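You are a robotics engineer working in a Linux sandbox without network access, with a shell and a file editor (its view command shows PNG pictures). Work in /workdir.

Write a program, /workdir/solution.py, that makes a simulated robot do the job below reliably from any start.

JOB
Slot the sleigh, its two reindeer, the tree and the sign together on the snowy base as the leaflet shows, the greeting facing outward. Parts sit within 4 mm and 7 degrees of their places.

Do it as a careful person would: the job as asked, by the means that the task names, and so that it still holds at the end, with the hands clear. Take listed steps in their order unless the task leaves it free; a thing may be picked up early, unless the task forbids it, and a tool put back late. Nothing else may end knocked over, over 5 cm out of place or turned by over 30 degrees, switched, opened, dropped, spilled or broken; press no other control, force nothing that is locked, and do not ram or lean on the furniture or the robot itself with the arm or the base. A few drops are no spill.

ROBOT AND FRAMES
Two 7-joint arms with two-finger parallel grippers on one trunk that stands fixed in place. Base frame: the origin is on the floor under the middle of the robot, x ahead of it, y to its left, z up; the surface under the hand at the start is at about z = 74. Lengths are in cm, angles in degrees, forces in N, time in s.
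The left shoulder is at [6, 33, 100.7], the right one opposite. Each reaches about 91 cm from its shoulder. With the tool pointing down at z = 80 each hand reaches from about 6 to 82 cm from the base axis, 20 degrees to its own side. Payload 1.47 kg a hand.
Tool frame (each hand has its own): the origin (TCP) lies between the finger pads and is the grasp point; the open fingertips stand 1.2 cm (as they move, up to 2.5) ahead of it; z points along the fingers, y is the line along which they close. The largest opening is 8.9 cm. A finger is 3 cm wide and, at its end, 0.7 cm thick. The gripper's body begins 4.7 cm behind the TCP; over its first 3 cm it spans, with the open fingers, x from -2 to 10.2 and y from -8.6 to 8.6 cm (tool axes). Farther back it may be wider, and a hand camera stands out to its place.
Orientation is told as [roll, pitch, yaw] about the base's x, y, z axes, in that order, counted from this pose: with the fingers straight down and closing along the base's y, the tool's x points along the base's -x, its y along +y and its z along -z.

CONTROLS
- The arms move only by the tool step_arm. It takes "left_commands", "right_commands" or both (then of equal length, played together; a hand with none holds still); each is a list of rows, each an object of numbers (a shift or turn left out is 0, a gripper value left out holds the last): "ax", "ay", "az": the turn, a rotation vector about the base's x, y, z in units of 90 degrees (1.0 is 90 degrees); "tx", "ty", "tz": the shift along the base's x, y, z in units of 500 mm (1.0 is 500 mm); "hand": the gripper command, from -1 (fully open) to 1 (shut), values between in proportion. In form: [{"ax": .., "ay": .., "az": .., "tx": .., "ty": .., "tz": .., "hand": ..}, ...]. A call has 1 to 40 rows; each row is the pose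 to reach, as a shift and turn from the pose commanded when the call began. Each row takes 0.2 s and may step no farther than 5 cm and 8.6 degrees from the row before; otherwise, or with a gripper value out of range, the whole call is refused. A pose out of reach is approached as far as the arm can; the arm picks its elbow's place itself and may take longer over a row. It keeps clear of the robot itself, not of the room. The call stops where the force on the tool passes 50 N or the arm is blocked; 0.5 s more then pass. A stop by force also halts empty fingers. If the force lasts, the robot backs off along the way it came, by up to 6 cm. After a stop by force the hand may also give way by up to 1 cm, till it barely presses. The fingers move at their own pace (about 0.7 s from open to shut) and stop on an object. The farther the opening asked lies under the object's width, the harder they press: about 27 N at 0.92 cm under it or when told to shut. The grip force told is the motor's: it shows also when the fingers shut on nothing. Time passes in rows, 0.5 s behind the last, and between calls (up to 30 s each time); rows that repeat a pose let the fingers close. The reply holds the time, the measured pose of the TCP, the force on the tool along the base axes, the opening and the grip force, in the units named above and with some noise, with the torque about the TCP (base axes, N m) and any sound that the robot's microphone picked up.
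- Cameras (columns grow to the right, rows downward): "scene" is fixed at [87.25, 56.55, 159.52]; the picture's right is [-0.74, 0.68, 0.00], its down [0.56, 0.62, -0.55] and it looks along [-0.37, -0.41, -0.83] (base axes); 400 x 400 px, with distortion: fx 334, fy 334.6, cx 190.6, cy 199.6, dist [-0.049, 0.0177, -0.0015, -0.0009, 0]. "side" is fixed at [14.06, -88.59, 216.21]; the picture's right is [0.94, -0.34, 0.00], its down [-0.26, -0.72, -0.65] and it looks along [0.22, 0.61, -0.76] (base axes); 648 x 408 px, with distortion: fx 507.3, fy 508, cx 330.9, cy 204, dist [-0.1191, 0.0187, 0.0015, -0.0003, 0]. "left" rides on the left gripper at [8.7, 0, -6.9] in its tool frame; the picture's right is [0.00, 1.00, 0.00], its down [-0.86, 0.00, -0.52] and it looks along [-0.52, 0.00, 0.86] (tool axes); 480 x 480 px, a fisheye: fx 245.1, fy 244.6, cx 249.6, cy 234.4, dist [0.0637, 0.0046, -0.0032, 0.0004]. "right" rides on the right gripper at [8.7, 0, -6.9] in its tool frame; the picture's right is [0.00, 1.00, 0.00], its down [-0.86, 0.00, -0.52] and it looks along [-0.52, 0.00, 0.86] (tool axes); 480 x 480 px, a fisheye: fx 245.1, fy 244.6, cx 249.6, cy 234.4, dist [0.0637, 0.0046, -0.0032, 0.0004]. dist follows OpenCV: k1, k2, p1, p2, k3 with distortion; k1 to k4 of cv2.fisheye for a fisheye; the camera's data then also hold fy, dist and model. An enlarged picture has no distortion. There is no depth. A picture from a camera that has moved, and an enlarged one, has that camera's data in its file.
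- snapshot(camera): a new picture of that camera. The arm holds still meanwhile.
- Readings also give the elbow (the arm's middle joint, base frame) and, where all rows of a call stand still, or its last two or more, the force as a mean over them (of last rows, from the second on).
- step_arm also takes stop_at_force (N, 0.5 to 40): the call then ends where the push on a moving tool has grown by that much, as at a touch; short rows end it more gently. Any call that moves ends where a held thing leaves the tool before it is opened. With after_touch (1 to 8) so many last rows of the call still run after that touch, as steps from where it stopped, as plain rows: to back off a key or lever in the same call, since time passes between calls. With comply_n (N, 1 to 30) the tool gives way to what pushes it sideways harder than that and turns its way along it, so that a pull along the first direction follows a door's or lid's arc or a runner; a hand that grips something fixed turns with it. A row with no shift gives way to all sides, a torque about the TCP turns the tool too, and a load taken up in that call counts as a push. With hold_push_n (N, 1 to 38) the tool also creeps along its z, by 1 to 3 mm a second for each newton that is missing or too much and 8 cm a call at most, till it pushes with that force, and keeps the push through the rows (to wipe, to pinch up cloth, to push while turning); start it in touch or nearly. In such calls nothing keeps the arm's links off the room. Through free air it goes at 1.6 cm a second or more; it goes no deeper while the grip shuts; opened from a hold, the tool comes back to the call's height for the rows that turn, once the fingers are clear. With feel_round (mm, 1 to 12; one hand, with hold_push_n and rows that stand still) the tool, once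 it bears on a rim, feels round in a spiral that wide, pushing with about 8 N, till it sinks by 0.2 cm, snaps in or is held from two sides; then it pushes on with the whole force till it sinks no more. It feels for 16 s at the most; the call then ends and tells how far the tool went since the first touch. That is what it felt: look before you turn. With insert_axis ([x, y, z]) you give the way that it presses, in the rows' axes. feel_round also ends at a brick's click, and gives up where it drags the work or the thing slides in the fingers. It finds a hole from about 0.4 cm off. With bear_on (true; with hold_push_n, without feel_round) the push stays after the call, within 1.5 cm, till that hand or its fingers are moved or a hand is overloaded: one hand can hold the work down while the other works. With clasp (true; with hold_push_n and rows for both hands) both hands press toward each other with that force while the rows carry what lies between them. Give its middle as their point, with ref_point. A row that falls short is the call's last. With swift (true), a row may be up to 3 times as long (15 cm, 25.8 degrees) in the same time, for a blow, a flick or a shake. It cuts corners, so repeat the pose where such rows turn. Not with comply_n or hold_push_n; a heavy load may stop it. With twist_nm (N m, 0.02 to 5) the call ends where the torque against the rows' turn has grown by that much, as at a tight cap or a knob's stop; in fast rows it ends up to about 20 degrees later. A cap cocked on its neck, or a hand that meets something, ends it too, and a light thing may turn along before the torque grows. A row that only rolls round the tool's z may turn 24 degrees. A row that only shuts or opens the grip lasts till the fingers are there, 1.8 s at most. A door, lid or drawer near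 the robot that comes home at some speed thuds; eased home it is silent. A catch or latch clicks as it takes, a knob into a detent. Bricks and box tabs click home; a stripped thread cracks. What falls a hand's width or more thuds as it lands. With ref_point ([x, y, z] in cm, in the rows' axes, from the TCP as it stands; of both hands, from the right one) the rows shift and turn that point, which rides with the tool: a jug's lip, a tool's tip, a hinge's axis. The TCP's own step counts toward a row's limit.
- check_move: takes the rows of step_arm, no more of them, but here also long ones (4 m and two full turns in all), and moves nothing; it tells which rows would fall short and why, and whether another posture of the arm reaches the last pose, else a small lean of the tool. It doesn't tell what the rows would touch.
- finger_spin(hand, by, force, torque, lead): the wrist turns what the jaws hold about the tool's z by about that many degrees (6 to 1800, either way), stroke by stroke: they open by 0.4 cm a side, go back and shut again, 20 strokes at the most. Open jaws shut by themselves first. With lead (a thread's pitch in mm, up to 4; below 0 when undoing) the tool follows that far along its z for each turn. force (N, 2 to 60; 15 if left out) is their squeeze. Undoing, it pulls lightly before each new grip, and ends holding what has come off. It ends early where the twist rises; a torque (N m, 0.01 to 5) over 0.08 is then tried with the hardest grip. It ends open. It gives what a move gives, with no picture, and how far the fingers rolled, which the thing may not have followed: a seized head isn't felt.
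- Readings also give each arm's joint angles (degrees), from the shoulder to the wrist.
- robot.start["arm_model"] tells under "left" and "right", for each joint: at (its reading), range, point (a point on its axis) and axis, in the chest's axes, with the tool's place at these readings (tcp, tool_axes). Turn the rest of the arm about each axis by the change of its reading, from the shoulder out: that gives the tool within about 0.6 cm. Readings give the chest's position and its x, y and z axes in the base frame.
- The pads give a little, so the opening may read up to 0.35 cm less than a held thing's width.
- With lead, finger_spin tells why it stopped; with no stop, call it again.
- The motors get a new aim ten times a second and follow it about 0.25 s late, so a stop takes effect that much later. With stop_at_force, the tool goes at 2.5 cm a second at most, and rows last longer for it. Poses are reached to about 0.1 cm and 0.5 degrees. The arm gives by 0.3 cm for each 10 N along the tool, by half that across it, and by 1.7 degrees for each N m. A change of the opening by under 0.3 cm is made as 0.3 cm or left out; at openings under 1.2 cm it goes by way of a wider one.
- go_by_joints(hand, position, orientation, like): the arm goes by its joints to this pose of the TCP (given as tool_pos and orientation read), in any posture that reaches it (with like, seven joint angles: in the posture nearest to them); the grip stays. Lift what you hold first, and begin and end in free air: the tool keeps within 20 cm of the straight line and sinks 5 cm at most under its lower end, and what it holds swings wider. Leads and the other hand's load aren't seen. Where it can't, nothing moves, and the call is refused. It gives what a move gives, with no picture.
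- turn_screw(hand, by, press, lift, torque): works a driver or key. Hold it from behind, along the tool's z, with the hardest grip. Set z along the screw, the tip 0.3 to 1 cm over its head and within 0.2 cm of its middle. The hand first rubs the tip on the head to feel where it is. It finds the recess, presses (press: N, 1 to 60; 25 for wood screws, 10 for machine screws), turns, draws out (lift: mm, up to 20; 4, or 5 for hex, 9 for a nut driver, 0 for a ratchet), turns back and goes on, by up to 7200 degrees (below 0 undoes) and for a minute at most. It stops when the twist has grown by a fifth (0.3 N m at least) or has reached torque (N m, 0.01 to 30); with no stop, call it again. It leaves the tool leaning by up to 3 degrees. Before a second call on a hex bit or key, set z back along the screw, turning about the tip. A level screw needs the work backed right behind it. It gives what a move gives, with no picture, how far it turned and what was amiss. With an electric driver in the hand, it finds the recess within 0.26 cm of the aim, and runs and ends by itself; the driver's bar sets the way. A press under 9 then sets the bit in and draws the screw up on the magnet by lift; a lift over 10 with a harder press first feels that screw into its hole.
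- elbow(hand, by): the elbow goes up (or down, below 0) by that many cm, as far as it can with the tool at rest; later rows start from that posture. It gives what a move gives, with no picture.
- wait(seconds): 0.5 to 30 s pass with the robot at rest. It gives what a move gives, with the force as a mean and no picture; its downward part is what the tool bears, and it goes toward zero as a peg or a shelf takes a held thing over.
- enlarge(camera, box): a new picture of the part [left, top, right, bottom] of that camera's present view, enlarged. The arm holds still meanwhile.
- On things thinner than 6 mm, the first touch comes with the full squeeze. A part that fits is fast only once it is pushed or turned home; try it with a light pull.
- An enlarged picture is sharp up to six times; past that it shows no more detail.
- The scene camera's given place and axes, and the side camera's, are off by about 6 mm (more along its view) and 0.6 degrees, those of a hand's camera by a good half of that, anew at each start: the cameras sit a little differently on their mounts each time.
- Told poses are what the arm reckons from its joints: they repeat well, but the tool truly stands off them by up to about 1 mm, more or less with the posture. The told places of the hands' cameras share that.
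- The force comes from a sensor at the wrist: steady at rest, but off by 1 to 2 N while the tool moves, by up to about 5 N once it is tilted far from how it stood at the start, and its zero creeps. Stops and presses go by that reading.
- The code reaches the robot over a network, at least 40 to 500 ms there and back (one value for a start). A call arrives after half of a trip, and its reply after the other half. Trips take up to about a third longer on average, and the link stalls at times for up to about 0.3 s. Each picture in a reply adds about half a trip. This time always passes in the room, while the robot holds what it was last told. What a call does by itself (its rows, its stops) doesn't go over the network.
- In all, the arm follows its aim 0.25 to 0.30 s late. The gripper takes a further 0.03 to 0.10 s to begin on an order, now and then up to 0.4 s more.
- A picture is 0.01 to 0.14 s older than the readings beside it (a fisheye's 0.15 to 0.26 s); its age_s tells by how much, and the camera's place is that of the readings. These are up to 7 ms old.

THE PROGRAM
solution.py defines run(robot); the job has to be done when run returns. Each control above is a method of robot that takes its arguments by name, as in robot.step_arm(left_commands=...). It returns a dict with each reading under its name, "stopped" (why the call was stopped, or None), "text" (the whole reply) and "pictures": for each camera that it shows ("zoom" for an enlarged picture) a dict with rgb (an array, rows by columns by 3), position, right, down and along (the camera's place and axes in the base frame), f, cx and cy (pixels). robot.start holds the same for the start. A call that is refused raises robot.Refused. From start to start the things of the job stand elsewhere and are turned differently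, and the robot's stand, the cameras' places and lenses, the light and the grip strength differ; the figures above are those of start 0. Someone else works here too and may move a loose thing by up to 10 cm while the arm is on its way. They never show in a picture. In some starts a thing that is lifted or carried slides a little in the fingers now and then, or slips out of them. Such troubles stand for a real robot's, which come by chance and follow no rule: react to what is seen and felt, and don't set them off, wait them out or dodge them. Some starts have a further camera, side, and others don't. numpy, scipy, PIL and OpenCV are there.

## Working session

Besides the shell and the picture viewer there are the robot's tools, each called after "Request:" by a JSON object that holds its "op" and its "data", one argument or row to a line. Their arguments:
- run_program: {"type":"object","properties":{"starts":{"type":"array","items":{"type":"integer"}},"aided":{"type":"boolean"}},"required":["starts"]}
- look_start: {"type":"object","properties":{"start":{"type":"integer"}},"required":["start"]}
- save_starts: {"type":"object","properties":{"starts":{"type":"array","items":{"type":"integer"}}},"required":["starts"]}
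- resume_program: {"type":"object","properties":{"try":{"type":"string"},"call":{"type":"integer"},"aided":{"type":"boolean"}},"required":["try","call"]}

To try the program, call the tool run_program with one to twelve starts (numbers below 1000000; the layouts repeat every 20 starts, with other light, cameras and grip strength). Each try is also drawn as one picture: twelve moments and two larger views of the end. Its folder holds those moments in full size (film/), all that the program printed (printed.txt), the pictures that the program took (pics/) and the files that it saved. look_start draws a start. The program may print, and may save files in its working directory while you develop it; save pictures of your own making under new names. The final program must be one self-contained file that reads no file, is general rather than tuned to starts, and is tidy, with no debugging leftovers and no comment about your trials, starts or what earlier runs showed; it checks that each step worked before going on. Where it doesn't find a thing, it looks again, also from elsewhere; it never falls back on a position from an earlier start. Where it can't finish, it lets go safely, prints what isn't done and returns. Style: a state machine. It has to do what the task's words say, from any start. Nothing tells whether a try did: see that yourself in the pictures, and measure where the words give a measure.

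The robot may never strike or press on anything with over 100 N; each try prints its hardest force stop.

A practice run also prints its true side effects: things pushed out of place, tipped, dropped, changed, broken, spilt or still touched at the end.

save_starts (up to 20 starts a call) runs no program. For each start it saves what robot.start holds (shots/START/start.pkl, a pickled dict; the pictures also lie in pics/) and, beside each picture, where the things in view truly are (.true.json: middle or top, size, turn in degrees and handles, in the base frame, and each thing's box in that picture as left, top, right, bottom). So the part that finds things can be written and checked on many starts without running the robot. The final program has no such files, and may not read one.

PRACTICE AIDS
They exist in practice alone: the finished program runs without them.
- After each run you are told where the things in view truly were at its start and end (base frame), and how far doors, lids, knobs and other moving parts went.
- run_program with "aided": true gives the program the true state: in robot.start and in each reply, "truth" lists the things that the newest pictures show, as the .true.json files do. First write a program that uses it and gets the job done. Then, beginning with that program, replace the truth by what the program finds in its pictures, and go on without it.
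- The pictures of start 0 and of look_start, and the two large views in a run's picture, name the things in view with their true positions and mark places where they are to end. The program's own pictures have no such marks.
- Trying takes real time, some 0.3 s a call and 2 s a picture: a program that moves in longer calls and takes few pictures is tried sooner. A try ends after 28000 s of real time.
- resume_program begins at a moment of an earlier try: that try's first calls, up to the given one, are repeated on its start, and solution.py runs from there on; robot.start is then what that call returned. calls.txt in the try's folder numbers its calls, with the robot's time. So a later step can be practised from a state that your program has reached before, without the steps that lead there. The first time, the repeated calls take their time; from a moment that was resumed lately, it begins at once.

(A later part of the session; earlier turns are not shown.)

```bash
cd /workdir; wc -l src/* dev/*.py | tail -40; cat build.sh; cat src/a_model.py
```

```text
    77 dev/footer.py
    15 dev/h_drop.py
    13 dev/ins.py
    21 dev/kin0.py
     6 dev/l0.py
    20 dev/l1.py
    16 dev/l2.py
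    20 dev/l3.py
     7 dev/l4.py
    16 dev/l5.py
    61 dev/lib.py
    20 dev/look1.py
     9 dev/o2.py
     7 dev/o3.py
    25 dev/outl.py
    12 dev/p1.py
    10 dev/p2.py
    15 dev/p3.py
    15 dev/raw.py
    19 dev/reach1.py
     7 dev/show.py
    17 dev/stitch.py
    29 dev/sum.py
    11 dev/t1.py
    47 dev/t2.py
    15 dev/t3.py
    10 dev/t4.py
    29 dev/t5.py
     7 dev/t6.py
    16 dev/t7.py
     3 dev/t8.py
     9 dev/t9.py
    33 dev/vis0.py
    12 dev/wallo.py
    30 dev/x1.py
     9 dev/x2.py
    43 dev/x3.py
    17 dev/x4.py
    18 dev/z1.py
  3302 total
#!/bin/bash
# ./build.sh: clean;  ./build.sh dev [extra.py ...]: with logging
cd /workdir
python - "$@" <<'Q'
import glob,sys
s='\n\n'.join(open(f).read().rstrip('\n')+'\n' for f in sorted(glob.glob('src/[a-z]_*.py')))
if len(sys.argv)>1:
    s+=open('dev/footer.py').read()
    for f in sys.argv[2:]: s+='\n'+open(f).read()
    s+='\n_wrap_all()\n'
open('solution.py','w').write(s); compile(s,'solution.py','exec')
Q
"""Slots the laser-cut sleigh scene together on its snowy base.

Lengths are in cm, angles in degrees and forces in N. A pose is a 4 x 4 matrix.
"""
import collections
import functools
import itertools

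import cv2
import numpy as np
from scipy.optimize import least_squares, linprog
from scipy.spatial.transform import Rotation

# ------------------------------------------------------------------ poses


def pose(position=(0, 0, 0), turn=(0, 0, 0)):
    """The pose with this position and this rotation vector."""
    T = np.eye(4)
    T[:3, :3] = cv2.Rodrigues(np.radians(np.array(turn, float)))[0]
    T[:3, 3] = position
    return T


def flat(x, y, z=0, yaw=0):
    return pose((x, y, z), (0, 0, yaw))


def twist(six):
    return pose(six[:3], six[3:])


def inv(T):
    out = np.eye(4)
    out[:3, :3] = T[:3, :3].T
    out[:3, 3] = -T[:3, :3].T @ T[:3, 3]
    return out


def apply(T, points):
    return np.asarray(points, float) @ T[:3, :3].T + T[:3, 3]


def turn_of(T):
    return Rotation.from_matrix(T[:3, :3]).as_rotvec(degrees=True)


def yaw_of(T):
    return float(np.degrees(np.arctan2(T[1, 0], T[0, 0])))


def wrap(angle):
    return (angle + 180) % 360 - 180


def unit(v):
    return v / np.maximum(np.linalg.norm(v, axis=-1, keepdims=True), 1e-9)


def raised(T, dz):
    return flat(0, 0, dz) @ T


def at_height(T, z):
    return raised(T, z - T[2, 3])


def shifted(T, shift):
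    return pose(shift) @ T


def angle_between(a, b):
    return np.degrees(np.arccos(np.clip((unit(a) * unit(b)).sum(-1), -1, 1)))


UP = np.array([0, 0, 1.])
DOWN = pose(turn=(0, 180, 0))
UPRIGHT = pose(turn=(90, 0, 0))

# ------------------------------------------------------------------ shapes

COLOURS = {
    'table': (.68, .68, .68), 'snow': (.90, .89, .88), 'burnt': (.12, .11, .10),
    'brown': (.45, .27, .11), 'green': (.14, .32, .13), 'yellow': (.50, .38, .06),
    'tan': (.62, .50, .36), 'amber': (.50, .27, .09), 'rack': (.35, .36, .37),
    'rail': (.45, .48, .50), 'shade': (.13, .15, .16), 'pad': (.10, .10, .10),
    'unknown': (np.nan,) * 3,
}
SHADE = {name: k for k, name in enumerate(COLOURS)}
GRAIN = 0.02


def loop(text):
    return np.array([point.split(',') for point in text.split()], float)


def mirrored(text):
    """A symmetric outline from its right half, which starts and ends on the axis."""
    half = loop(text)
    return np.vstack([half, half[-2:0:-1] * [-1, 1]])


def oblong(x, y, length, width):
    return np.array([[-1, -1], [1, -1], [1, 1], [-1, 1]]) * [length / 2, width / 2] + [x, y]


class Solid:
    """An outline with holes, drawn out from lo to hi along the third axis of its frame."""

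    def __init__(self, loops, lo, hi, face, side, frame=np.eye(4), spacing=0.15):
        self.loops, self.frame = loops, frame
        self.face, self.side = SHADE[face], SHADE[side]
        self.lo, self.hi = np.r_[loops[0].min(0), lo], np.r_[loops[0].max(0), hi]
        self.mask = None
        if len(loops) > 1 or len(loops[0]) > 4:
            columns, rows = np.ceil((self.hi - self.lo)[:2] / GRAIN).astype(int) + 1
            self.mask = np.zeros((rows, columns), np.uint8)
            cv2.fillPoly(self.mask, [np.rint((c - self.lo[:2]) / GRAIN).astype(np.int32) for c in loops], 1)
        points, tangents = [], []
        for corners in loops:
            for a, b in zip(corners, np.roll(corners, -1, 0)):
                length = np.linalg.norm(b - a)
                count = max(1, round(length / (spacing if length < 10 else .4)))
                points += [a + (b - a) * (k + .5) / count for k in range(count)]
                tangents += [(b - a) / length] * count
        self.rim = apply(frame, np.vstack([np.c_[points, np.full(len(points), z)] for z in (lo, hi)]))
        self.tangents = np.tile(np.c_[tangents, np.zeros(len(points))] @ frame[:3, :3].T, (2, 1))

    def grid(self, spacing, margin=0.):
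        """Evenly spaced points on and round the outline's plane."""
        xs, ys = (np.arange(self.lo[k] - margin + spacing / 2, self.hi[k] + margin, spacing) for k in (0, 1))
        return np.array(list(itertools.product(xs, ys, [0.])))

    def covers(self, xy):
        cell = np.rint((xy - self.lo[:2]) / GRAIN).astype(int)
        rows, columns = self.mask.shape
        within = (cell >= 0).all(-1) & (cell < [columns, rows]).all(-1)
        return within & (self.mask[cell[..., 1].clip(0, rows - 1), cell[..., 0].clip(0, columns - 1)] > 0)


def block(xs, ys, zs, face, side=None):
    outline = oblong(np.mean(xs), np.mean(ys), abs(xs[1] - xs[0]), abs(ys[1] - ys[0]))
    return Solid([outline], min(zs), max(zs), face, side or face, spacing=0.4)


class Body:
    """A rigid thing. Its pose is kept relative to its parent, so it moves along with that."""

    def __init__(self, name, solids, traced=None):
        self.name, self.solids = name, solids
        self.parent, self.local = None, None
        traced = solids[:traced]
        self.rim = np.vstack([solid.rim for solid in traced])
        self.tangents = np.vstack([solid.tangents for solid in traced])

    @property
    def pose(self):
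        return self.local if self.parent is None else self.parent.pose @ self.local

    @property
    def lighting(self):
        """How bright the faces and the sides are, against their listed colours."""
        return 1, 1

    def attach(self, parent, local=None):
        world = self.pose if local is None else None
        self.parent = parent
        self.local = local if local is not None else (world if parent is None else inv(parent.pose) @ world)


class Slab(Body):
    """The base or a rack, which stands loose on the table. Its frame lies in its top."""

    def __init__(self, name, solids, size, traced=None):
        super().__init__(name, solids, traced)
        self.size, self.drawn = size, 0.
        self.lows, self.highs = np.array([solid.lo for solid in solids]), np.array([solid.hi for solid in solids])

    def heights(self, points, margin=0.):
        """The height of its top under each point or within the margin of it, or else that of the table."""
        local = apply(inv(self.pose), points)[:, None, :2]
        over = ((local > self.lows[:, :2] - margin) & (local < self.highs[:, :2] + margin)).all(2)
        return np.where(over, self.pose[2, 3] + self.highs[:, 2], TABLE_Z).max(1)


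# ------------------------------------------------------------------ the kit

PLY = 0.3
TABLE_Z = 74.0
BASE_SIZE = (38.0, 14.0, 1.6)
RACK_SIZE = (19.94, 25.94, 1.3)
RAIL_LENGTH, RAIL_HEIGHT, RAIL_GAP, RAIL_SPAN = 19.45, 0.8, 0.16, 0.76
SLOTS = ([oblong(x, y, 1.85, .325) for x in (-6.7, 1.3) for y in (-2.5, 2.5)]
         + [oblong(-15.2, 1.4, 1.85, .325), oblong(-2.2, -5.7, 4.45, .325)]
         + [oblong(x, y, .325, 3.05) for x, y in ((10.7, -3), (13.9, -3), (12.1, 3.2), (15.3, 3.2))])
RACK_ROWS = {'left': (-11, -6.6, -2.2, 2.2, 6.6, 11), 'right': (-2.2, 2.2, 6.6, 11)}

OUTLINES = {
    'wall': [
        loop('-8.24,9.6 -8.23,9.05 -7.96,8.61 -7.7,8.43 -7.03,8.25 -6.48,5.87 -5.97,4.55 -5.42,3.82 -4.45,3.14 '
             '-4.82,2.59 -5.24,2.13 -6.21,1.53 -6.72,1.51 -6.91,1.79 -7.15,1.89 -7.56,1.77 -7.75,1.4 -7.66,1.08 '
             '-7.35,.9 -4.9,.9 -4.9,.2 -4.75,0 -3.25,0 -3.1,.2 -3.1,.9 3.1,.9 3.1,.2 3.25,0 4.75,0 4.9,.2 4.9,.9 '
             '6.62,.9 7.99,1.12 8.66,1.41 9.25,1.94 9.57,2.86 9.47,3.53 9.13,3.98 8.59,4.21 8.13,4.21 7.7,3.95 '
             '7.36,3.25 7.55,2.87 7.98,2.86 8.17,3.1 8.33,3.63 8.67,3.54 8.9,3.24 8.94,2.88 8.76,2.38 8.48,2.07 '
             '7.9,1.75 7.22,1.59 6.36,1.56 5.62,2.22 5.03,3.05 5.6,3.45 6.13,3.94 6.65,4.96 7.02,6.15 7.12,6.79 '
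             '6.96,7.22 6.56,7.55 6.14,7.6 5.36,7.34 5.23,6.98 5.23,5.52 4.91,5.52 4.91,6.91 4.78,7.18 4.33,6.93 '
             '3.52,6.21 3.09,6.05 2.58,6 2.44,5.78 2.44,4.02 2.12,4.02 2.12,5.78 1.98,6 -1.42,6 -1.56,5.78 '
             '-1.56,4.02 -1.88,4.02 -1.88,5.78 -2.02,6 -2.5,6.06 -3.16,6.43 -3.89,7.78 -4.15,8.1 -4.44,8.27 '
             '-4.56,8.09 -4.56,6.31 -4.88,6.31 -4.88,8.06 -5,8.28 -5,8.49 -5.45,8.82 -6.17,9.92 -6.7,10.25 '
             '-7.32,10.29 -7.9,10.05'),
        loop('-2.98,2.98 -2.76,2.19 -3.82,1.52 -5.16,1.52 -4.45,2.24 -3.89,2.98'),
        loop('-.39,2.51 -.39,2.16 -.69,1.53 -2.89,1.53 -1.88,2.45 -1.35,2.8 -.75,2.8'),
        loop('.97,2.51 1.33,2.8 1.93,2.8 2.46,2.45 3.46,1.53 1.27,1.53 .97,2.16'),
        loop('3.57,2.98 4.44,2.98 5.02,2.2 5.56,1.53 4.34,1.53 3.34,2.19'),
        loop('-.24,3 .82,3 .54,2.44 .76,1.53 -.2,1.53 .04,2.44'),
        loop('-7.03,9.5 -6.35,9.01 -5.98,8.3 -5.74,7.14 -5.73,5.87 -6.07,7.55 -6.56,8.87'),
        loop('.3,5.32 .51,4.9 .98,4.84 .65,4.52 .72,4.03 .3,4.24 -.13,4.03 -.06,4.52 -.39,4.84 .08,4.9')],
    'bearer': [
        mirrored('0,0 2.2,0 2.34,.22 2.34,1 2.66,1 2.66,.22 2.8,0 3.3,0 3.3,1.9 .7,1.9 .7,2.13 .53,2.3 0,2.3')],
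    'seat': [oblong(0, 0, 5.6, 4.6), oblong(-2, 0, .35, 1.45), oblong(2, 0, .35, 1.45)],
    'backrest': [
        mirrored('0,0 2.2,0 2.34,.22 2.34,1.8 2.66,1.8 2.66,.22 2.8,0 3.3,0 3.3,3.8 3,4.17 2.65,4.48 2.25,4.66 '
                 '1.4,4.77 .92,4.93 .54,5.16 0,5.6'),
        mirrored('0,2.9 .45,2.63 .33,3.14 .73,3.49 .2,3.53 0,4.02')],
    'dashboard': [
        mirrored('0,0 2.2,0 2.34,.22 2.34,1.8 2.66,1.8 2.66,.22 2.8,0 3.3,0 3.3,3.1 2.5,3.5 1.6,3.8 .8,3.92 0,3.95'),
        mirrored('0,2.18 .3,2.3 .42,2.6 .3,2.9 0,3.02')],
    'leg': [
        mirrored('0,0 1.35,0 1.5,.22 1.5,.97 1.43,1.5 1.4,2.3 1.53,3.75 1.52,4.37 1.4,5 1.28,5.28 1.05,5.56 '
                 '.65,5.7 .32,5.7 .16,5.48 .16,4.7 0,4.7'),
        mirrored('0,1 .78,1 .58,2.7 0,3.35')],
    'body': [
        loop('4.6,4.26 4.4,4.44 3.49,4.79 3,5.19 2.68,5.19 2.56,5 2.56,4.42 2.24,4.42 2.24,5 2.1,5.2 1.8,5.2 '
             '1.64,4.96 1.48,4.48 1.48,4.18 1.59,3.89 1.16,3.02 .69,2.43 -3.12,2.43 -3.46,2.36 -4,2.79 -4.22,3.22 '
             '-4.44,3.27 -4.64,2.64 -4.44,2.14 -3.87,1.64 -3.85,.63 -3.67,.3 -3.43,.12 -2.87,.02 -2.74,.24 -2.74,1 '
             '-2.42,1 -2.42,.23 -2.26,0 .34,0 .5,.24 .5,1 .82,1 .82,.24 .98,0 1.55,0 1.91,.21 2.13,.55 2.18,.95 '
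             '2.17,1.69 2.61,2.67 2.84,3.38 4.29,3.59 4.6,3.85')],
    'antlers': [
        mirrored('0,.8 .16,.8 .16,.23 .28,0 .83,0 .85,.87 1.6,1.03 1.71,1.2 1.57,1.43 .9,1.45 1.38,1.88 1.9,2.51 '
                 '2.35,2.57 2.6,2.71 2.9,3.23 2.85,3.48 2.63,3.5 2.37,3.08 2.13,2.96 2.31,3.74 2.25,4.45 2.08,4.52 '
                 '1.93,4.4 1.8,3.52 1.36,2.76 1.21,3.38 .94,3.83 .77,4.01 .56,3.95 .52,3.76 .8,3.12 .9,2.33 '
                 '.14,1.74 0,1.74')],
    'short tree': [
        mirrored('0,0 .75,0 .9,.2 .9,1.8 3.3,1.8 1.8,4.1 2.68,4.1 1.3,6.5 1.97,6.5 .9,8.5 .3,8.5 .17,8.28 '
                 '.17,4.7 0,4.7')],
    'tall tree': [
        mirrored('0,3.8 .17,3.8 .17,.22 .3,0 .88,0 .88,.9 3.3,.9 1.8,3.2 2.68,3.2 1.3,5.6 1.97,5.6 .8,7.8 1.2,7.8 '
                 '.53,10 .28,10 .17,9.8 .17,9.3 0,9.3')],
    'star': [mirrored('0,1.42 .16,1.42 .16,.85 .29,.65 .3,.47 1.18,0 .97,1.34 1.9,2.28 .6,2.47 0,3.62')],
    'sign': [mirrored('0,0 2.05,0 2.2,.2 2.2,.9 4.1,.9 4.38,1.02 4.5,1.3 4.5,2.5 4.38,2.8 4.1,2.9 0,2.9')],
}
FINISH = {'antlers': ('tan', 'amber'), 'sign': ('tan', 'amber'), 'star': ('yellow', 'burnt'),
          'short tree': ('green', 'burnt'), 'tall tree': ('green', 'burnt')}
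ONE_WAY = ('wall', 'body', 'sign')

# How far above its place a part first meets its mates, and how far the joint then slides.
JOINTS = {'wall': (.9, .9), 'bearer': (3, 1), 'seat': (1.2, .4), 'backrest': (3.9, 1.8), 'dashboard': (3.5, 1.8),
          'leg': (.9, .9), 'body': (2, 1), 'antlers': (1.6, .8), 'short tree': (.9, .9), 'tall tree': (7.6, 3.8),
          'star': (2.1, .8), 'sign': (.9, .9)}

# In the leaflet's order: kind, rack, place in the rack, place on the base, and the steps that it builds on.
LEAFLET = [
    ('wall', 'left', flat(-.5, 6.6), flat(-2.7, 2.5, -.9), ()),
    ('wall', 'left', flat(-.5, 11), flat(-2.7, -2.5, -.9), ()),
    ('bearer', 'left', flat(-5, -11), flat(-4.42, 0, 2.12, 90), (0, 1)),
    ('bearer', 'left', flat(5, -11), flat(-.42, 0, 2.12, 90), (0, 1)),
    ('seat', 'right', flat(0, -9.3, .95), flat(-2.42, 0, 4.17), (2, 3)),
    ('backrest', 'left', flat(-5, -2.2), flat(-7.42, 0, 3.66, 90), (0, 1)),
    ('dashboard', 'left', flat(5, -2.2), flat(2.37, 0, 2.98, 90), (0, 1)),
    ('leg', 'right', flat(-7, -2.2), flat(10.7, -3, -.9, 90), ()),
    ('leg', 'right', flat(0, -2.2), flat(13.9, -3, -.9, 90), ()),
    ('leg', 'right', flat(7, -2.2), flat(12.1, 3.2, -.9, 90), ()),
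    ('leg', 'right', flat(7, 2.2), flat(15.3, 3.2, -.9, 90), ()),
    ('body', 'right', flat(-3.65, 6.6), flat(13.26, -3, 2.8), (7, 8)),
    ('body', 'right', flat(3.85, 11), flat(14.66, 3.2, 2.8), (9, 10)),
    ('antlers', 'right', flat(-3, 2.2), flat(15.66, -3, 6.42, 90), (11,)),
    ('antlers', 'right', flat(-6, 11), flat(17.06, 3.2, 6.42, 90), (12,)),
    ('short tree', 'left', flat(-5, 2.2), flat(-15.2, 1.4, -.9), ()),
    ('tall tree', 'left', flat(5, 2.2), flat(-15.2, 1.4, 0, 90), (15,)),
    ('star', 'left', flat(6.8, -6.6), flat(-15.2, 1.4, 7.88), (16,)),
    ('sign', 'left', flat(-4, -6.6), flat(-2.2, -5.7, -.9), ()),
]


class Part(Body):
    """A plywood part. Its x runs along it and its z upward; all but the seat stand on edge."""

    def __init__(self, kind, rack, home, goal, mates):
        face, side = FINISH.get(kind, ('brown', 'burnt'))
        frame = np.eye(4) if kind == 'seat' else UPRIGHT
        self.plate = plate = Solid(OUTLINES[kind], -PLY / 2, PLY / 2, face, side, frame)
        super().__init__(kind, [plate])
        inside = plate.grid(.4)
        inside = inside[plate.covers(inside[:, :2])]
        self.surface = np.vstack([self.rim] + [apply(frame, inside + [0, 0, z]) for z in (-PLY / 2, PLY / 2)])
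        self.normal = frame[:3, 2]
        self.rack, self.home, self.goal, self.mates = rack, home, goal, mates
        self.travel, self.depth = JOINTS[kind]
        self.attach(rack, home)
        self.middle = (self.rim.min(0) + self.rim.max(0)) / 2
        self.top = np.array([0, 0, self.rim[:, 2].max()])
        self.shelved, self.last_pose = True, None

    @property
    def centre(self):
        return apply(self.pose, self.middle)

    @property
    def goals(self):
        """The poses on the base that are right for this part."""
        return [self.goal] if self.name in ONE_WAY else [self.goal, self.goal @ flat(0, 0, 0, 180)]

    def misfit(self, base):
        """The shift of its middle and the angle by which it stands off its place."""
        errors = [inv(base.pose @ goal) @ self.pose for goal in self.goals]
        error = min(errors, key=lambda T: np.linalg.norm(turn_of(T)))
        return apply(error, self.middle) - self.middle, np.linalg.norm(turn_of(error))

    def lose(self):
        if self.local is not None:
            self.last_pose = self.pose
        self.parent, self.local, self.shelved = None, None, False

    @property
    def lighting(self):
        upward = abs(self.pose[2, :3] @ self.normal)
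        return 1 + .75 * upward, 1 - .4 * upward


def make_base():
    length, width, height = BASE_SIZE
    top = Solid([oblong(0, 0, length, width)] + SLOTS, -.9, 0, 'snow', 'burnt')
    bottom = block((-length / 2, length / 2), (-width / 2, width / 2), (-height, -.9), 'burnt')
    base = Slab('base', [top, bottom], BASE_SIZE, 1)
    upper = base.rim[:, 2] == 0
    base.rim, base.tangents = base.rim[upper], base.tangents[upper]
    return base


def make_rack(side):
    length, width, height = RACK_SIZE
    solids = [block((-length / 2, length / 2), (-width / 2, width / 2), (-height, 0), 'rack', 'shade')]
    along = (-RAIL_LENGTH / 2, RAIL_LENGTH / 2)
    for row, sign in itertools.product(RACK_ROWS[side], (-1, 1)):
        solids.append(block(along, (row + sign * RAIL_GAP, row + sign * RAIL_SPAN), (0, RAIL_HEIGHT), 'rail', 'shade'))
    if side == 'right':
        solids += [block((x - .3, x + .3), (-10.8, -7.8), (0, RAIL_HEIGHT), 'rail', 'shade') for x in (-1.7, 1.7)]
    rack = Slab(side + ' rack', solids, RACK_SIZE)
    rack.side = side
    return rack


# ------------------------------------------------------------------ the hand

CAMERA_MOUNT = np.array([[0, -.8559, -.5171, 8.68], [1, 0, 0, 0], [0, -.5171, .8559, -6.99], [0, 0, 0, 1]])
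PAD_WIDTH, PAD_THICKNESS, PAD_LENGTH = 3.1, 0.72, 3.9


def tip_lead(width):
    """How far the fingertips stand ahead of the TCP at this opening."""
    return np.sqrt(32.5 - (width / 2 - .75) ** 2) - 3.15


def hand_boxes(width):
    """The gripper as boxes (x range, y range, z range) in the tool frame; the pads come first."""
    tip, half = tip_lead(width), width / 2
    boxes = [((-PAD_WIDTH / 2, PAD_WIDTH / 2), (half, half + PAD_THICKNESS), (tip - PAD_LENGTH, tip)),
             ((-.85, .85), (half + .7, half + 1.35), (tip - PAD_LENGTH, tip - .8)),
             ((-1.35, 1.35), (min(half, 1) + .2, half + 1.8), (-4.7, tip - PAD_LENGTH)),
             ((-1, 1), (half + 1.8, half + 3.2), (-4.7, tip - 4.8)),
             ((-.7, .7), (half + 3.2, min(half + 5, 8.6)), (-8, tip - 5.8))]
    boxes = [(xs, (sign * ys[0], sign * ys[1]), zs) for xs, ys, zs in boxes for sign in (-1, 1)]
    return boxes + [((-2.2, 2.9), (-5.2, 5.2), (-8, -4.7)), ((-5, 3.6), (-5.2, 5.2), (-22, -8)),
                    ((7.4, 11), (-1.4, 1.4), (-10.2, -6.6))]


@functools.lru_cache(maxsize=None)
def hand_extents(width):
    """The middles and the half sizes of the gripper's boxes."""
    boxes = np.array(hand_boxes(width))
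    return boxes.mean(2), np.ptp(boxes, axis=2) / 2


@functools.lru_cache(maxsize=None)
def hand_points(width):
    """Points along all edges of the gripper's boxes."""
    points = []
    for box in hand_boxes(width):
        for a, b in itertools.combinations(np.array(list(itertools.product(*box))), 2):
            if (a != b).sum() == 1:
                points.append(np.linspace(a, b, int(abs(b - a).max() / .8) + 2))
    return np.unique(np.vstack(points), axis=0)


@functools.lru_cache(maxsize=None)
def hand_solids(width):
    return [block(*box, 'pad' if k < 2 else 'unknown') for k, box in enumerate(hand_boxes(width)[:-1])]
```

```bash
cd /workdir; cat src/c_arm.py
```

```text
# ------------------------------------------------------------------ the arms

FULL_OPENING, PLATE_OPENING = 8.88, 1.3
SHOULDER = np.array([6, 33, 0])
WRIST_BACK, WRIST_OFFSET, ARM_LENGTH = 24.7, 7.6, 64.8
PARKING = (34, 50, 101, -90)
EASY_POSTURE = [0, 0, 0, 110, 0, 75, 60]


class Trouble(Exception):
    """A step did not work."""


class Dropped(Trouble):
    """The part has left the fingers."""


def tool_at(position, yaw, tilt=(0, 0)):
    """The tool pointing down at this yaw, then tilted about the x and y of the base frame."""
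    return pose(position, (*tilt, 0)) @ flat(0, 0, 0, yaw) @ DOWN


def tilt_of(T):
    return angle_between(T[..., :3, 2], -UP)


def yaw_and_tilt(T):
    tilt = unit(np.cross(-UP, T[:3, 2])) * tilt_of(T)
    return yaw_of(pose(turn=-tilt) @ T @ DOWN), tilt[:2]


def difference(T, start):
    """The shift and the turn, along the base axes, that lead from start to T."""
    return T[:3, 3] - start[:3, 3], turn_of(T @ inv(start))


def gap_to_line(points, a, b):
    """How near, seen from above, these points come to the line from a to b."""
    points, way = np.atleast_2d(points)[:, :2] - a[:2], b[:2] - a[:2]
    along = np.clip(points @ way / (way @ way + 1e-9), 0, 1)
    return np.linalg.norm(points - along[:, None] * way, axis=1).min()


class Arm:
    """One arm with its gripper and camera. A held part has the arm as its parent."""

    def __init__(self, rig, side):
        self.rig, self.side = rig, side
        self.sign = 1 if side == 'left' else -1
        self.shoulder = SHOULDER * [1, self.sign, 1] + rig.robot.start['chest position']
        self.lens = Lens(rig.robot.start['pictures'][side])
        self.mount_error = np.eye(4)
        self.held, self.held_width = None, 0.
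        self.read(rig.robot.start)
        self.aim = self.pose

    def read(self, reply):
        readings = {key[len(self.side) + 1:]: value for key, value in reply.items() if key.startswith(self.side)}
        if 'tool_pos' not in readings:
            return
        self.width, self.joints = readings['width'], np.array(readings['joint angles'])
        turn = Rotation.from_euler('xyz', readings['orientation'], degrees=True).as_rotvec(degrees=True)
        self.body = Body('hand', hand_solids(self.rounded_width), 2)
        self.body.local = pose(readings['tool_pos'], turn) @ DOWN

    @property
    def pose(self):
        return self.body.pose

    @property
    def rounded_width(self):
        return round(float(np.clip(self.width, 0, FULL_OPENING)), 1)

    @property
    def other(self):
        return self.rig.arms['right' if self.side == 'left' else 'left']

    @property
    def is_wound(self):
        """Whether the empty arm has got into a posture with joints near their ends."""
        return self.held is None and (abs(self.joints[[0, 1, 2, 4]]) > [115, 90, 115, 115]).any()

    def on_own_side(self, x, y, z, yaw):
        """A pose given for the left arm, mirrored for the right one."""
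        return tool_at((x, self.sign * y, z), self.sign * yaw)

    # -- what it can reach; T may be a stack of poses

    def span(self, T):
        """The line from the shoulder to the wrist."""
        return T[..., :3, 3] - WRIST_BACK * T[..., :3, 2] - self.shoulder

    def slack(self, T):
        """By how much the arm is longer than this pose needs."""
        along, across = (self.span(T) * T[..., :3, 2]).sum(-1), np.cross(self.span(T), T[..., :3, 2])
        return ARM_LENGTH - np.hypot(along, np.linalg.norm(across, axis=-1) - WRIST_OFFSET)

    def forearm(self, T):
        """About how the forearm points, along the tool's axes, with the elbow up."""
        span = self.span(T)
        bend = np.sqrt(np.maximum(ARM_LENGTH ** 2 - (span ** 2).sum(-1, keepdims=True), 1))
        way = unit(span - bend * unit(np.cross(np.cross(span, UP), span)))
        return np.einsum('...i,...ij->j...', way, T[..., :3, :3])

    def roll_at(self, T):
        """About where the last joint stands at this pose; its range ends short of half a turn."""
        x, y, _ = self.forearm(T)
        return wrap(180 - self.sign * np.degrees(np.arctan2(y, -x)))

    def strain(self, T):
        """A cost for a last joint near its ends, a straight wrist, and an arm that is stretched, folded or drawn in."""
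        span, slack = self.span(T), self.slack(T)
        excesses = [np.maximum(abs(self.roll_at(T)) - 125, 0) ** 2 / 200, 25 * (self.forearm(T)[2] - .85), .3 * (1.5 - slack),
                    .4 * (slack - 41), .5 * (20 - np.hypot(span[..., 0], span[..., 1])), .6 * (4 - span[..., 0])]
        return np.maximum(excesses, 0).sum(0)

    def leaned(self, T):
        """The pose with the wrist leaned toward the shoulder as far as it takes to reach it."""
        axis = unit(np.cross(T[:3, 3] - self.shoulder, UP))
        out = T.copy()
        for angle in np.arange(.5, 45, .5):
            if self.slack(out) >= 1:
                break
            out[:3, :3] = pose(turn=axis * angle)[:3, :3] @ T[:3, :3]
        return out

    def hang(self, poses):
        """How far, at most, the hand and its load hang below the TCP at these poses."""
        points = np.vstack([hand_points(self.rounded_width), hand_points(PLATE_OPENING)])
        if self.held is not None:
            points = np.vstack([points, apply(self.held.local, self.held.rim)])
        return -(points @ np.array(poses)[:, 2, :3].T).min()

    def clear_height(self, T):
        """The height of the TCP at which the hand and its load pass over everything on the way to T."""
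        top = max(self.rig.obstacles(self.held)[:, 2].max(), TABLE_Z + 11)
        return top + self.hang([self.pose] + self.line(self.pose, T, self.joints[6])) + 2

    # -- moving

    def step(self, rows, **options):
        """Plays the rows. Returns why they stopped early, or None."""
        stopped = self.rig.call('step_arm', **{self.side + '_commands': rows}, **options)['stopped']
        if stopped or 'hold_push_n' in options:
            self.aim = self.pose
        self.rig.check_loads()
        return stopped

    def follow(self, poses, opening=None, **options):
        """Goes through the poses, one to a row. Returns why it stopped early, or None.

        Rows count from the commanded pose, which is kept as aim; readings only nudge that.
        """
        while poses:
            rows = []
            for T in poses[:40]:
                shift, turn = difference(T, self.aim)
                if np.linalg.norm(turn) > 160:
                    break
                rows.append(dict(zip(('tx', 'ty', 'tz', 'ax', 'ay', 'az'), map(float, np.r_[shift / 50, turn / 90]))))
            if opening is not None:
                rows[0]['hand'] = float(1 - 2 * opening / FULL_OPENING)
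            stopped = self.step(rows, **options)
            if stopped:
                return stopped
            last, poses = poses[len(rows) - 1], poses[len(rows):]
            shift, turn = difference(self.pose, last)
            gain = .12 if np.linalg.norm(shift) < .4 and np.linalg.norm(turn) < 2 else 1
            self.aim = pose(last[:3, 3] + gain * shift, gain * turn) @ pose(-last[:3, 3]) @ last
        return None

    def line(self, start, end, roll=None, pace=4.0):
        """Rows along the straight line; from this roll they turn the way that keeps the last joint in range."""
        (yaw, tilt), (end_yaw, end_tilt) = yaw_and_tilt(start), yaw_and_tilt(end)
        shift, spin = end[:3, 3] - start[:3, 3], wrap(end_yaw - yaw)

        def at(share):
            return self.leaned(tool_at(start[:3, 3] + share * shift, yaw + share * spin, tilt + share * (end_tilt - tilt)))

        if roll is not None:
            rolls = self.roll_at(np.array([at(share) for share in np.linspace(0, 1, 16)]))
            spin -= 360 * self.sign * round((roll + wrap(np.diff(np.r_[roll, rolls])).sum()) / 360)
        count = int(max(np.linalg.norm(shift) * 8 / pace, abs(spin), np.linalg.norm(end_tilt - tilt), 1))
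        fine = [at(share) for share in np.arange(1, count + 1) / count]
        sizes = [max(np.linalg.norm(d) / pace, np.linalg.norm(w) / 7) for d, w in map(difference, fine, [start] + fine)]
        done = np.cumsum(sizes)
        rows = int(np.ceil(done[-1] * 1.15 + 1))
        marks = done[-1] * (np.arange(1, rows) - .5) / max(rows - 1, 1)
        return [fine[k] for k in np.searchsorted(done, marks)] + [fine[-1]]

    @staticmethod
    def must(stopped):
        if stopped:
            raise Trouble(stopped)

    def move(self, T, pace=3.0, **options):
        """A short straight move. Returns why it stopped early, or None."""
        return self.follow(self.line(self.pose, T, pace=pace), **options)

    def travel(self, T, opening=None):
        """Goes up to a height that clears everything, across, and down to T."""
        if self.is_wound:
            self.unwind()
        self.other.make_way(self.pose[:3, 3], T[:3, 3])
        self.fly(T, opening)

    def fly(self, T, opening=None):
        start, clear = self.pose, self.clear_height(T)
        up, over, poses = start, at_height(T, max(T[2, 3], clear)), []
        if clear > start[2, 3] + .3:
            up = at_height(start, clear)
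            poses = self.line(start, up, pace=3)
            if opening is not None:
                self.must(self.follow(poses))
                poses = []
        poses += self.line(up, over, self.joints[6])
        if over[2, 3] > T[2, 3] + .3:
            poses += self.line(over, T, pace=3)
        self.must(self.follow(poses + poses[-1:], opening))
        shift, turn = difference(poses[-1], self.pose)
        if np.linalg.norm(shift) > 1.5 or np.linalg.norm(turn) > 4:
            raise Trouble('the ' + self.side + ' arm did not get there')

    def park(self):
        parking = self.on_own_side(*PARKING)
        if self.is_wound:
            self.unwind()
        elif np.linalg.norm(self.pose[:3, 3] - parking[:3, 3]) > 3:
            self.fly(parking)

    def make_way(self, start, end):
        """Parks the arm if the other hand would come near it on this line."""
        hand = apply(self.pose, [[0, 0, 0], [0, 0, -WRIST_BACK]])
        if self.held is None and gap_to_line(hand, start, end) < min(20, gap_to_line(hand, start, start) - 1):
            self.park()

    def unwind(self):
        """Parks the arm in a posture that leaves all its joints room to turn."""
        parking = self.on_own_side(*PARKING)
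        height = max(self.clear_height(parking) + 6, parking[2, 3])
        if self.pose[2, 3] < height - 3:
            self.move(at_height(self.pose, height))
        orientation = Rotation.from_matrix((parking @ DOWN)[:3, :3]).as_euler('xyz', degrees=True)
        try:
            self.rig.call('go_by_joints', hand=self.side, position=at_height(parking, height)[:3, 3].tolist(),
                          orientation=orientation.tolist(), like=EASY_POSTURE)
            self.aim = self.pose
        except Trouble:
            self.fly(parking)

    def grip(self, opening):
        self.step([{'hand': float(1 - 2 * opening / FULL_OPENING)}])

    def take(self, part, grasp):
        """Notes that the pads hold the part, which they have drawn into line with this grasp."""
        error = inv(self.pose) @ part.pose @ grasp
        if isinstance(part.parent, Arm):
            part.parent.held = None
        part.attach(self, pose(error[:3, 3] * [1, 0, 1], turn_of(error) * [0, 1, 0]) @ inv(grasp))
        self.held, self.held_width, part.shelved = part, self.width, False

    # -- looking

    def view(self, picture):
        return View(picture, self, self.pose, [arm.body for arm in self.rig.arms.values()])

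    def snapshot(self):
        return self.view(self.rig.call('snapshot', camera=self.side)['pictures'][self.side])

    def look(self, point, size=290):
        """An enlarged picture of so many of the fisheye's pixels round this point."""
        pixel = self.lens.pixels(apply(inv(self.pose @ CAMERA_MOUNT @ self.mount_error), point))
        middle = np.clip(pixel, size / 2, 480 - size / 2)
        box = [int(value) for value in np.r_[middle - size / 2, middle + size / 2]]
        return self.view(self.rig.call('enlarge', camera=self.side, box=box)['pictures']['zoom'])


class Rig:
    """The robot, its two arms, and the things that it knows of."""

    def __init__(self, robot):
        self.robot = robot
        self.arms = {side: Arm(self, side) for side in ('left', 'right')}
        self.base = make_base()
        self.racks = {side: make_rack(side) for side in self.arms}
        self.slabs = [self.base, *self.racks.values()]
        self.edge = 30.0
        self.parts = []
        for kind, side, home, goal, mates in LEAFLET:
            self.parts.append(Part(kind, self.racks[side], home, goal, [self.parts[k] for k in mates]))

    def call(self, control, **arguments):
        try:
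            reply = getattr(self.robot, control)(**arguments)
        except self.robot.Refused as refusal:
            raise Trouble(str(refusal)) from refusal
        for arm in self.arms.values():
            arm.read(reply)
        return reply

    def check_loads(self):
        for arm in self.arms.values():
            if arm.held is not None and arm.width < arm.held_width / 2:
                part, arm.held = arm.held, None
                part.lose()
                raise Dropped('the ' + part.name + ' slipped out')

    def group(self, slab):
        """The base or a rack with the parts that stand or lie on it."""
        return [slab] + [part for part in self.parts if part.parent is slab]

    @property
    def scene(self):
        """All bodies whose places are known."""
        return [body for body in self.slabs + self.parts
                if body.local is not None and (not isinstance(body.parent, Body) or body.parent.local is not None)]

    def obstacles(self, *but):
        """Points all over the parts."""
        parts = [body for body in self.scene if isinstance(body, Part) and body not in but]
        return np.vstack([apply(part.pose, part.surface) for part in parts] + [[0, 0, TABLE_Z]])

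    def ground(self, points, margin=0.):
        """The height of the table, the base or a rack under each point."""
        return np.max([slab.heights(points, margin) for slab in self.slabs], 0)
```

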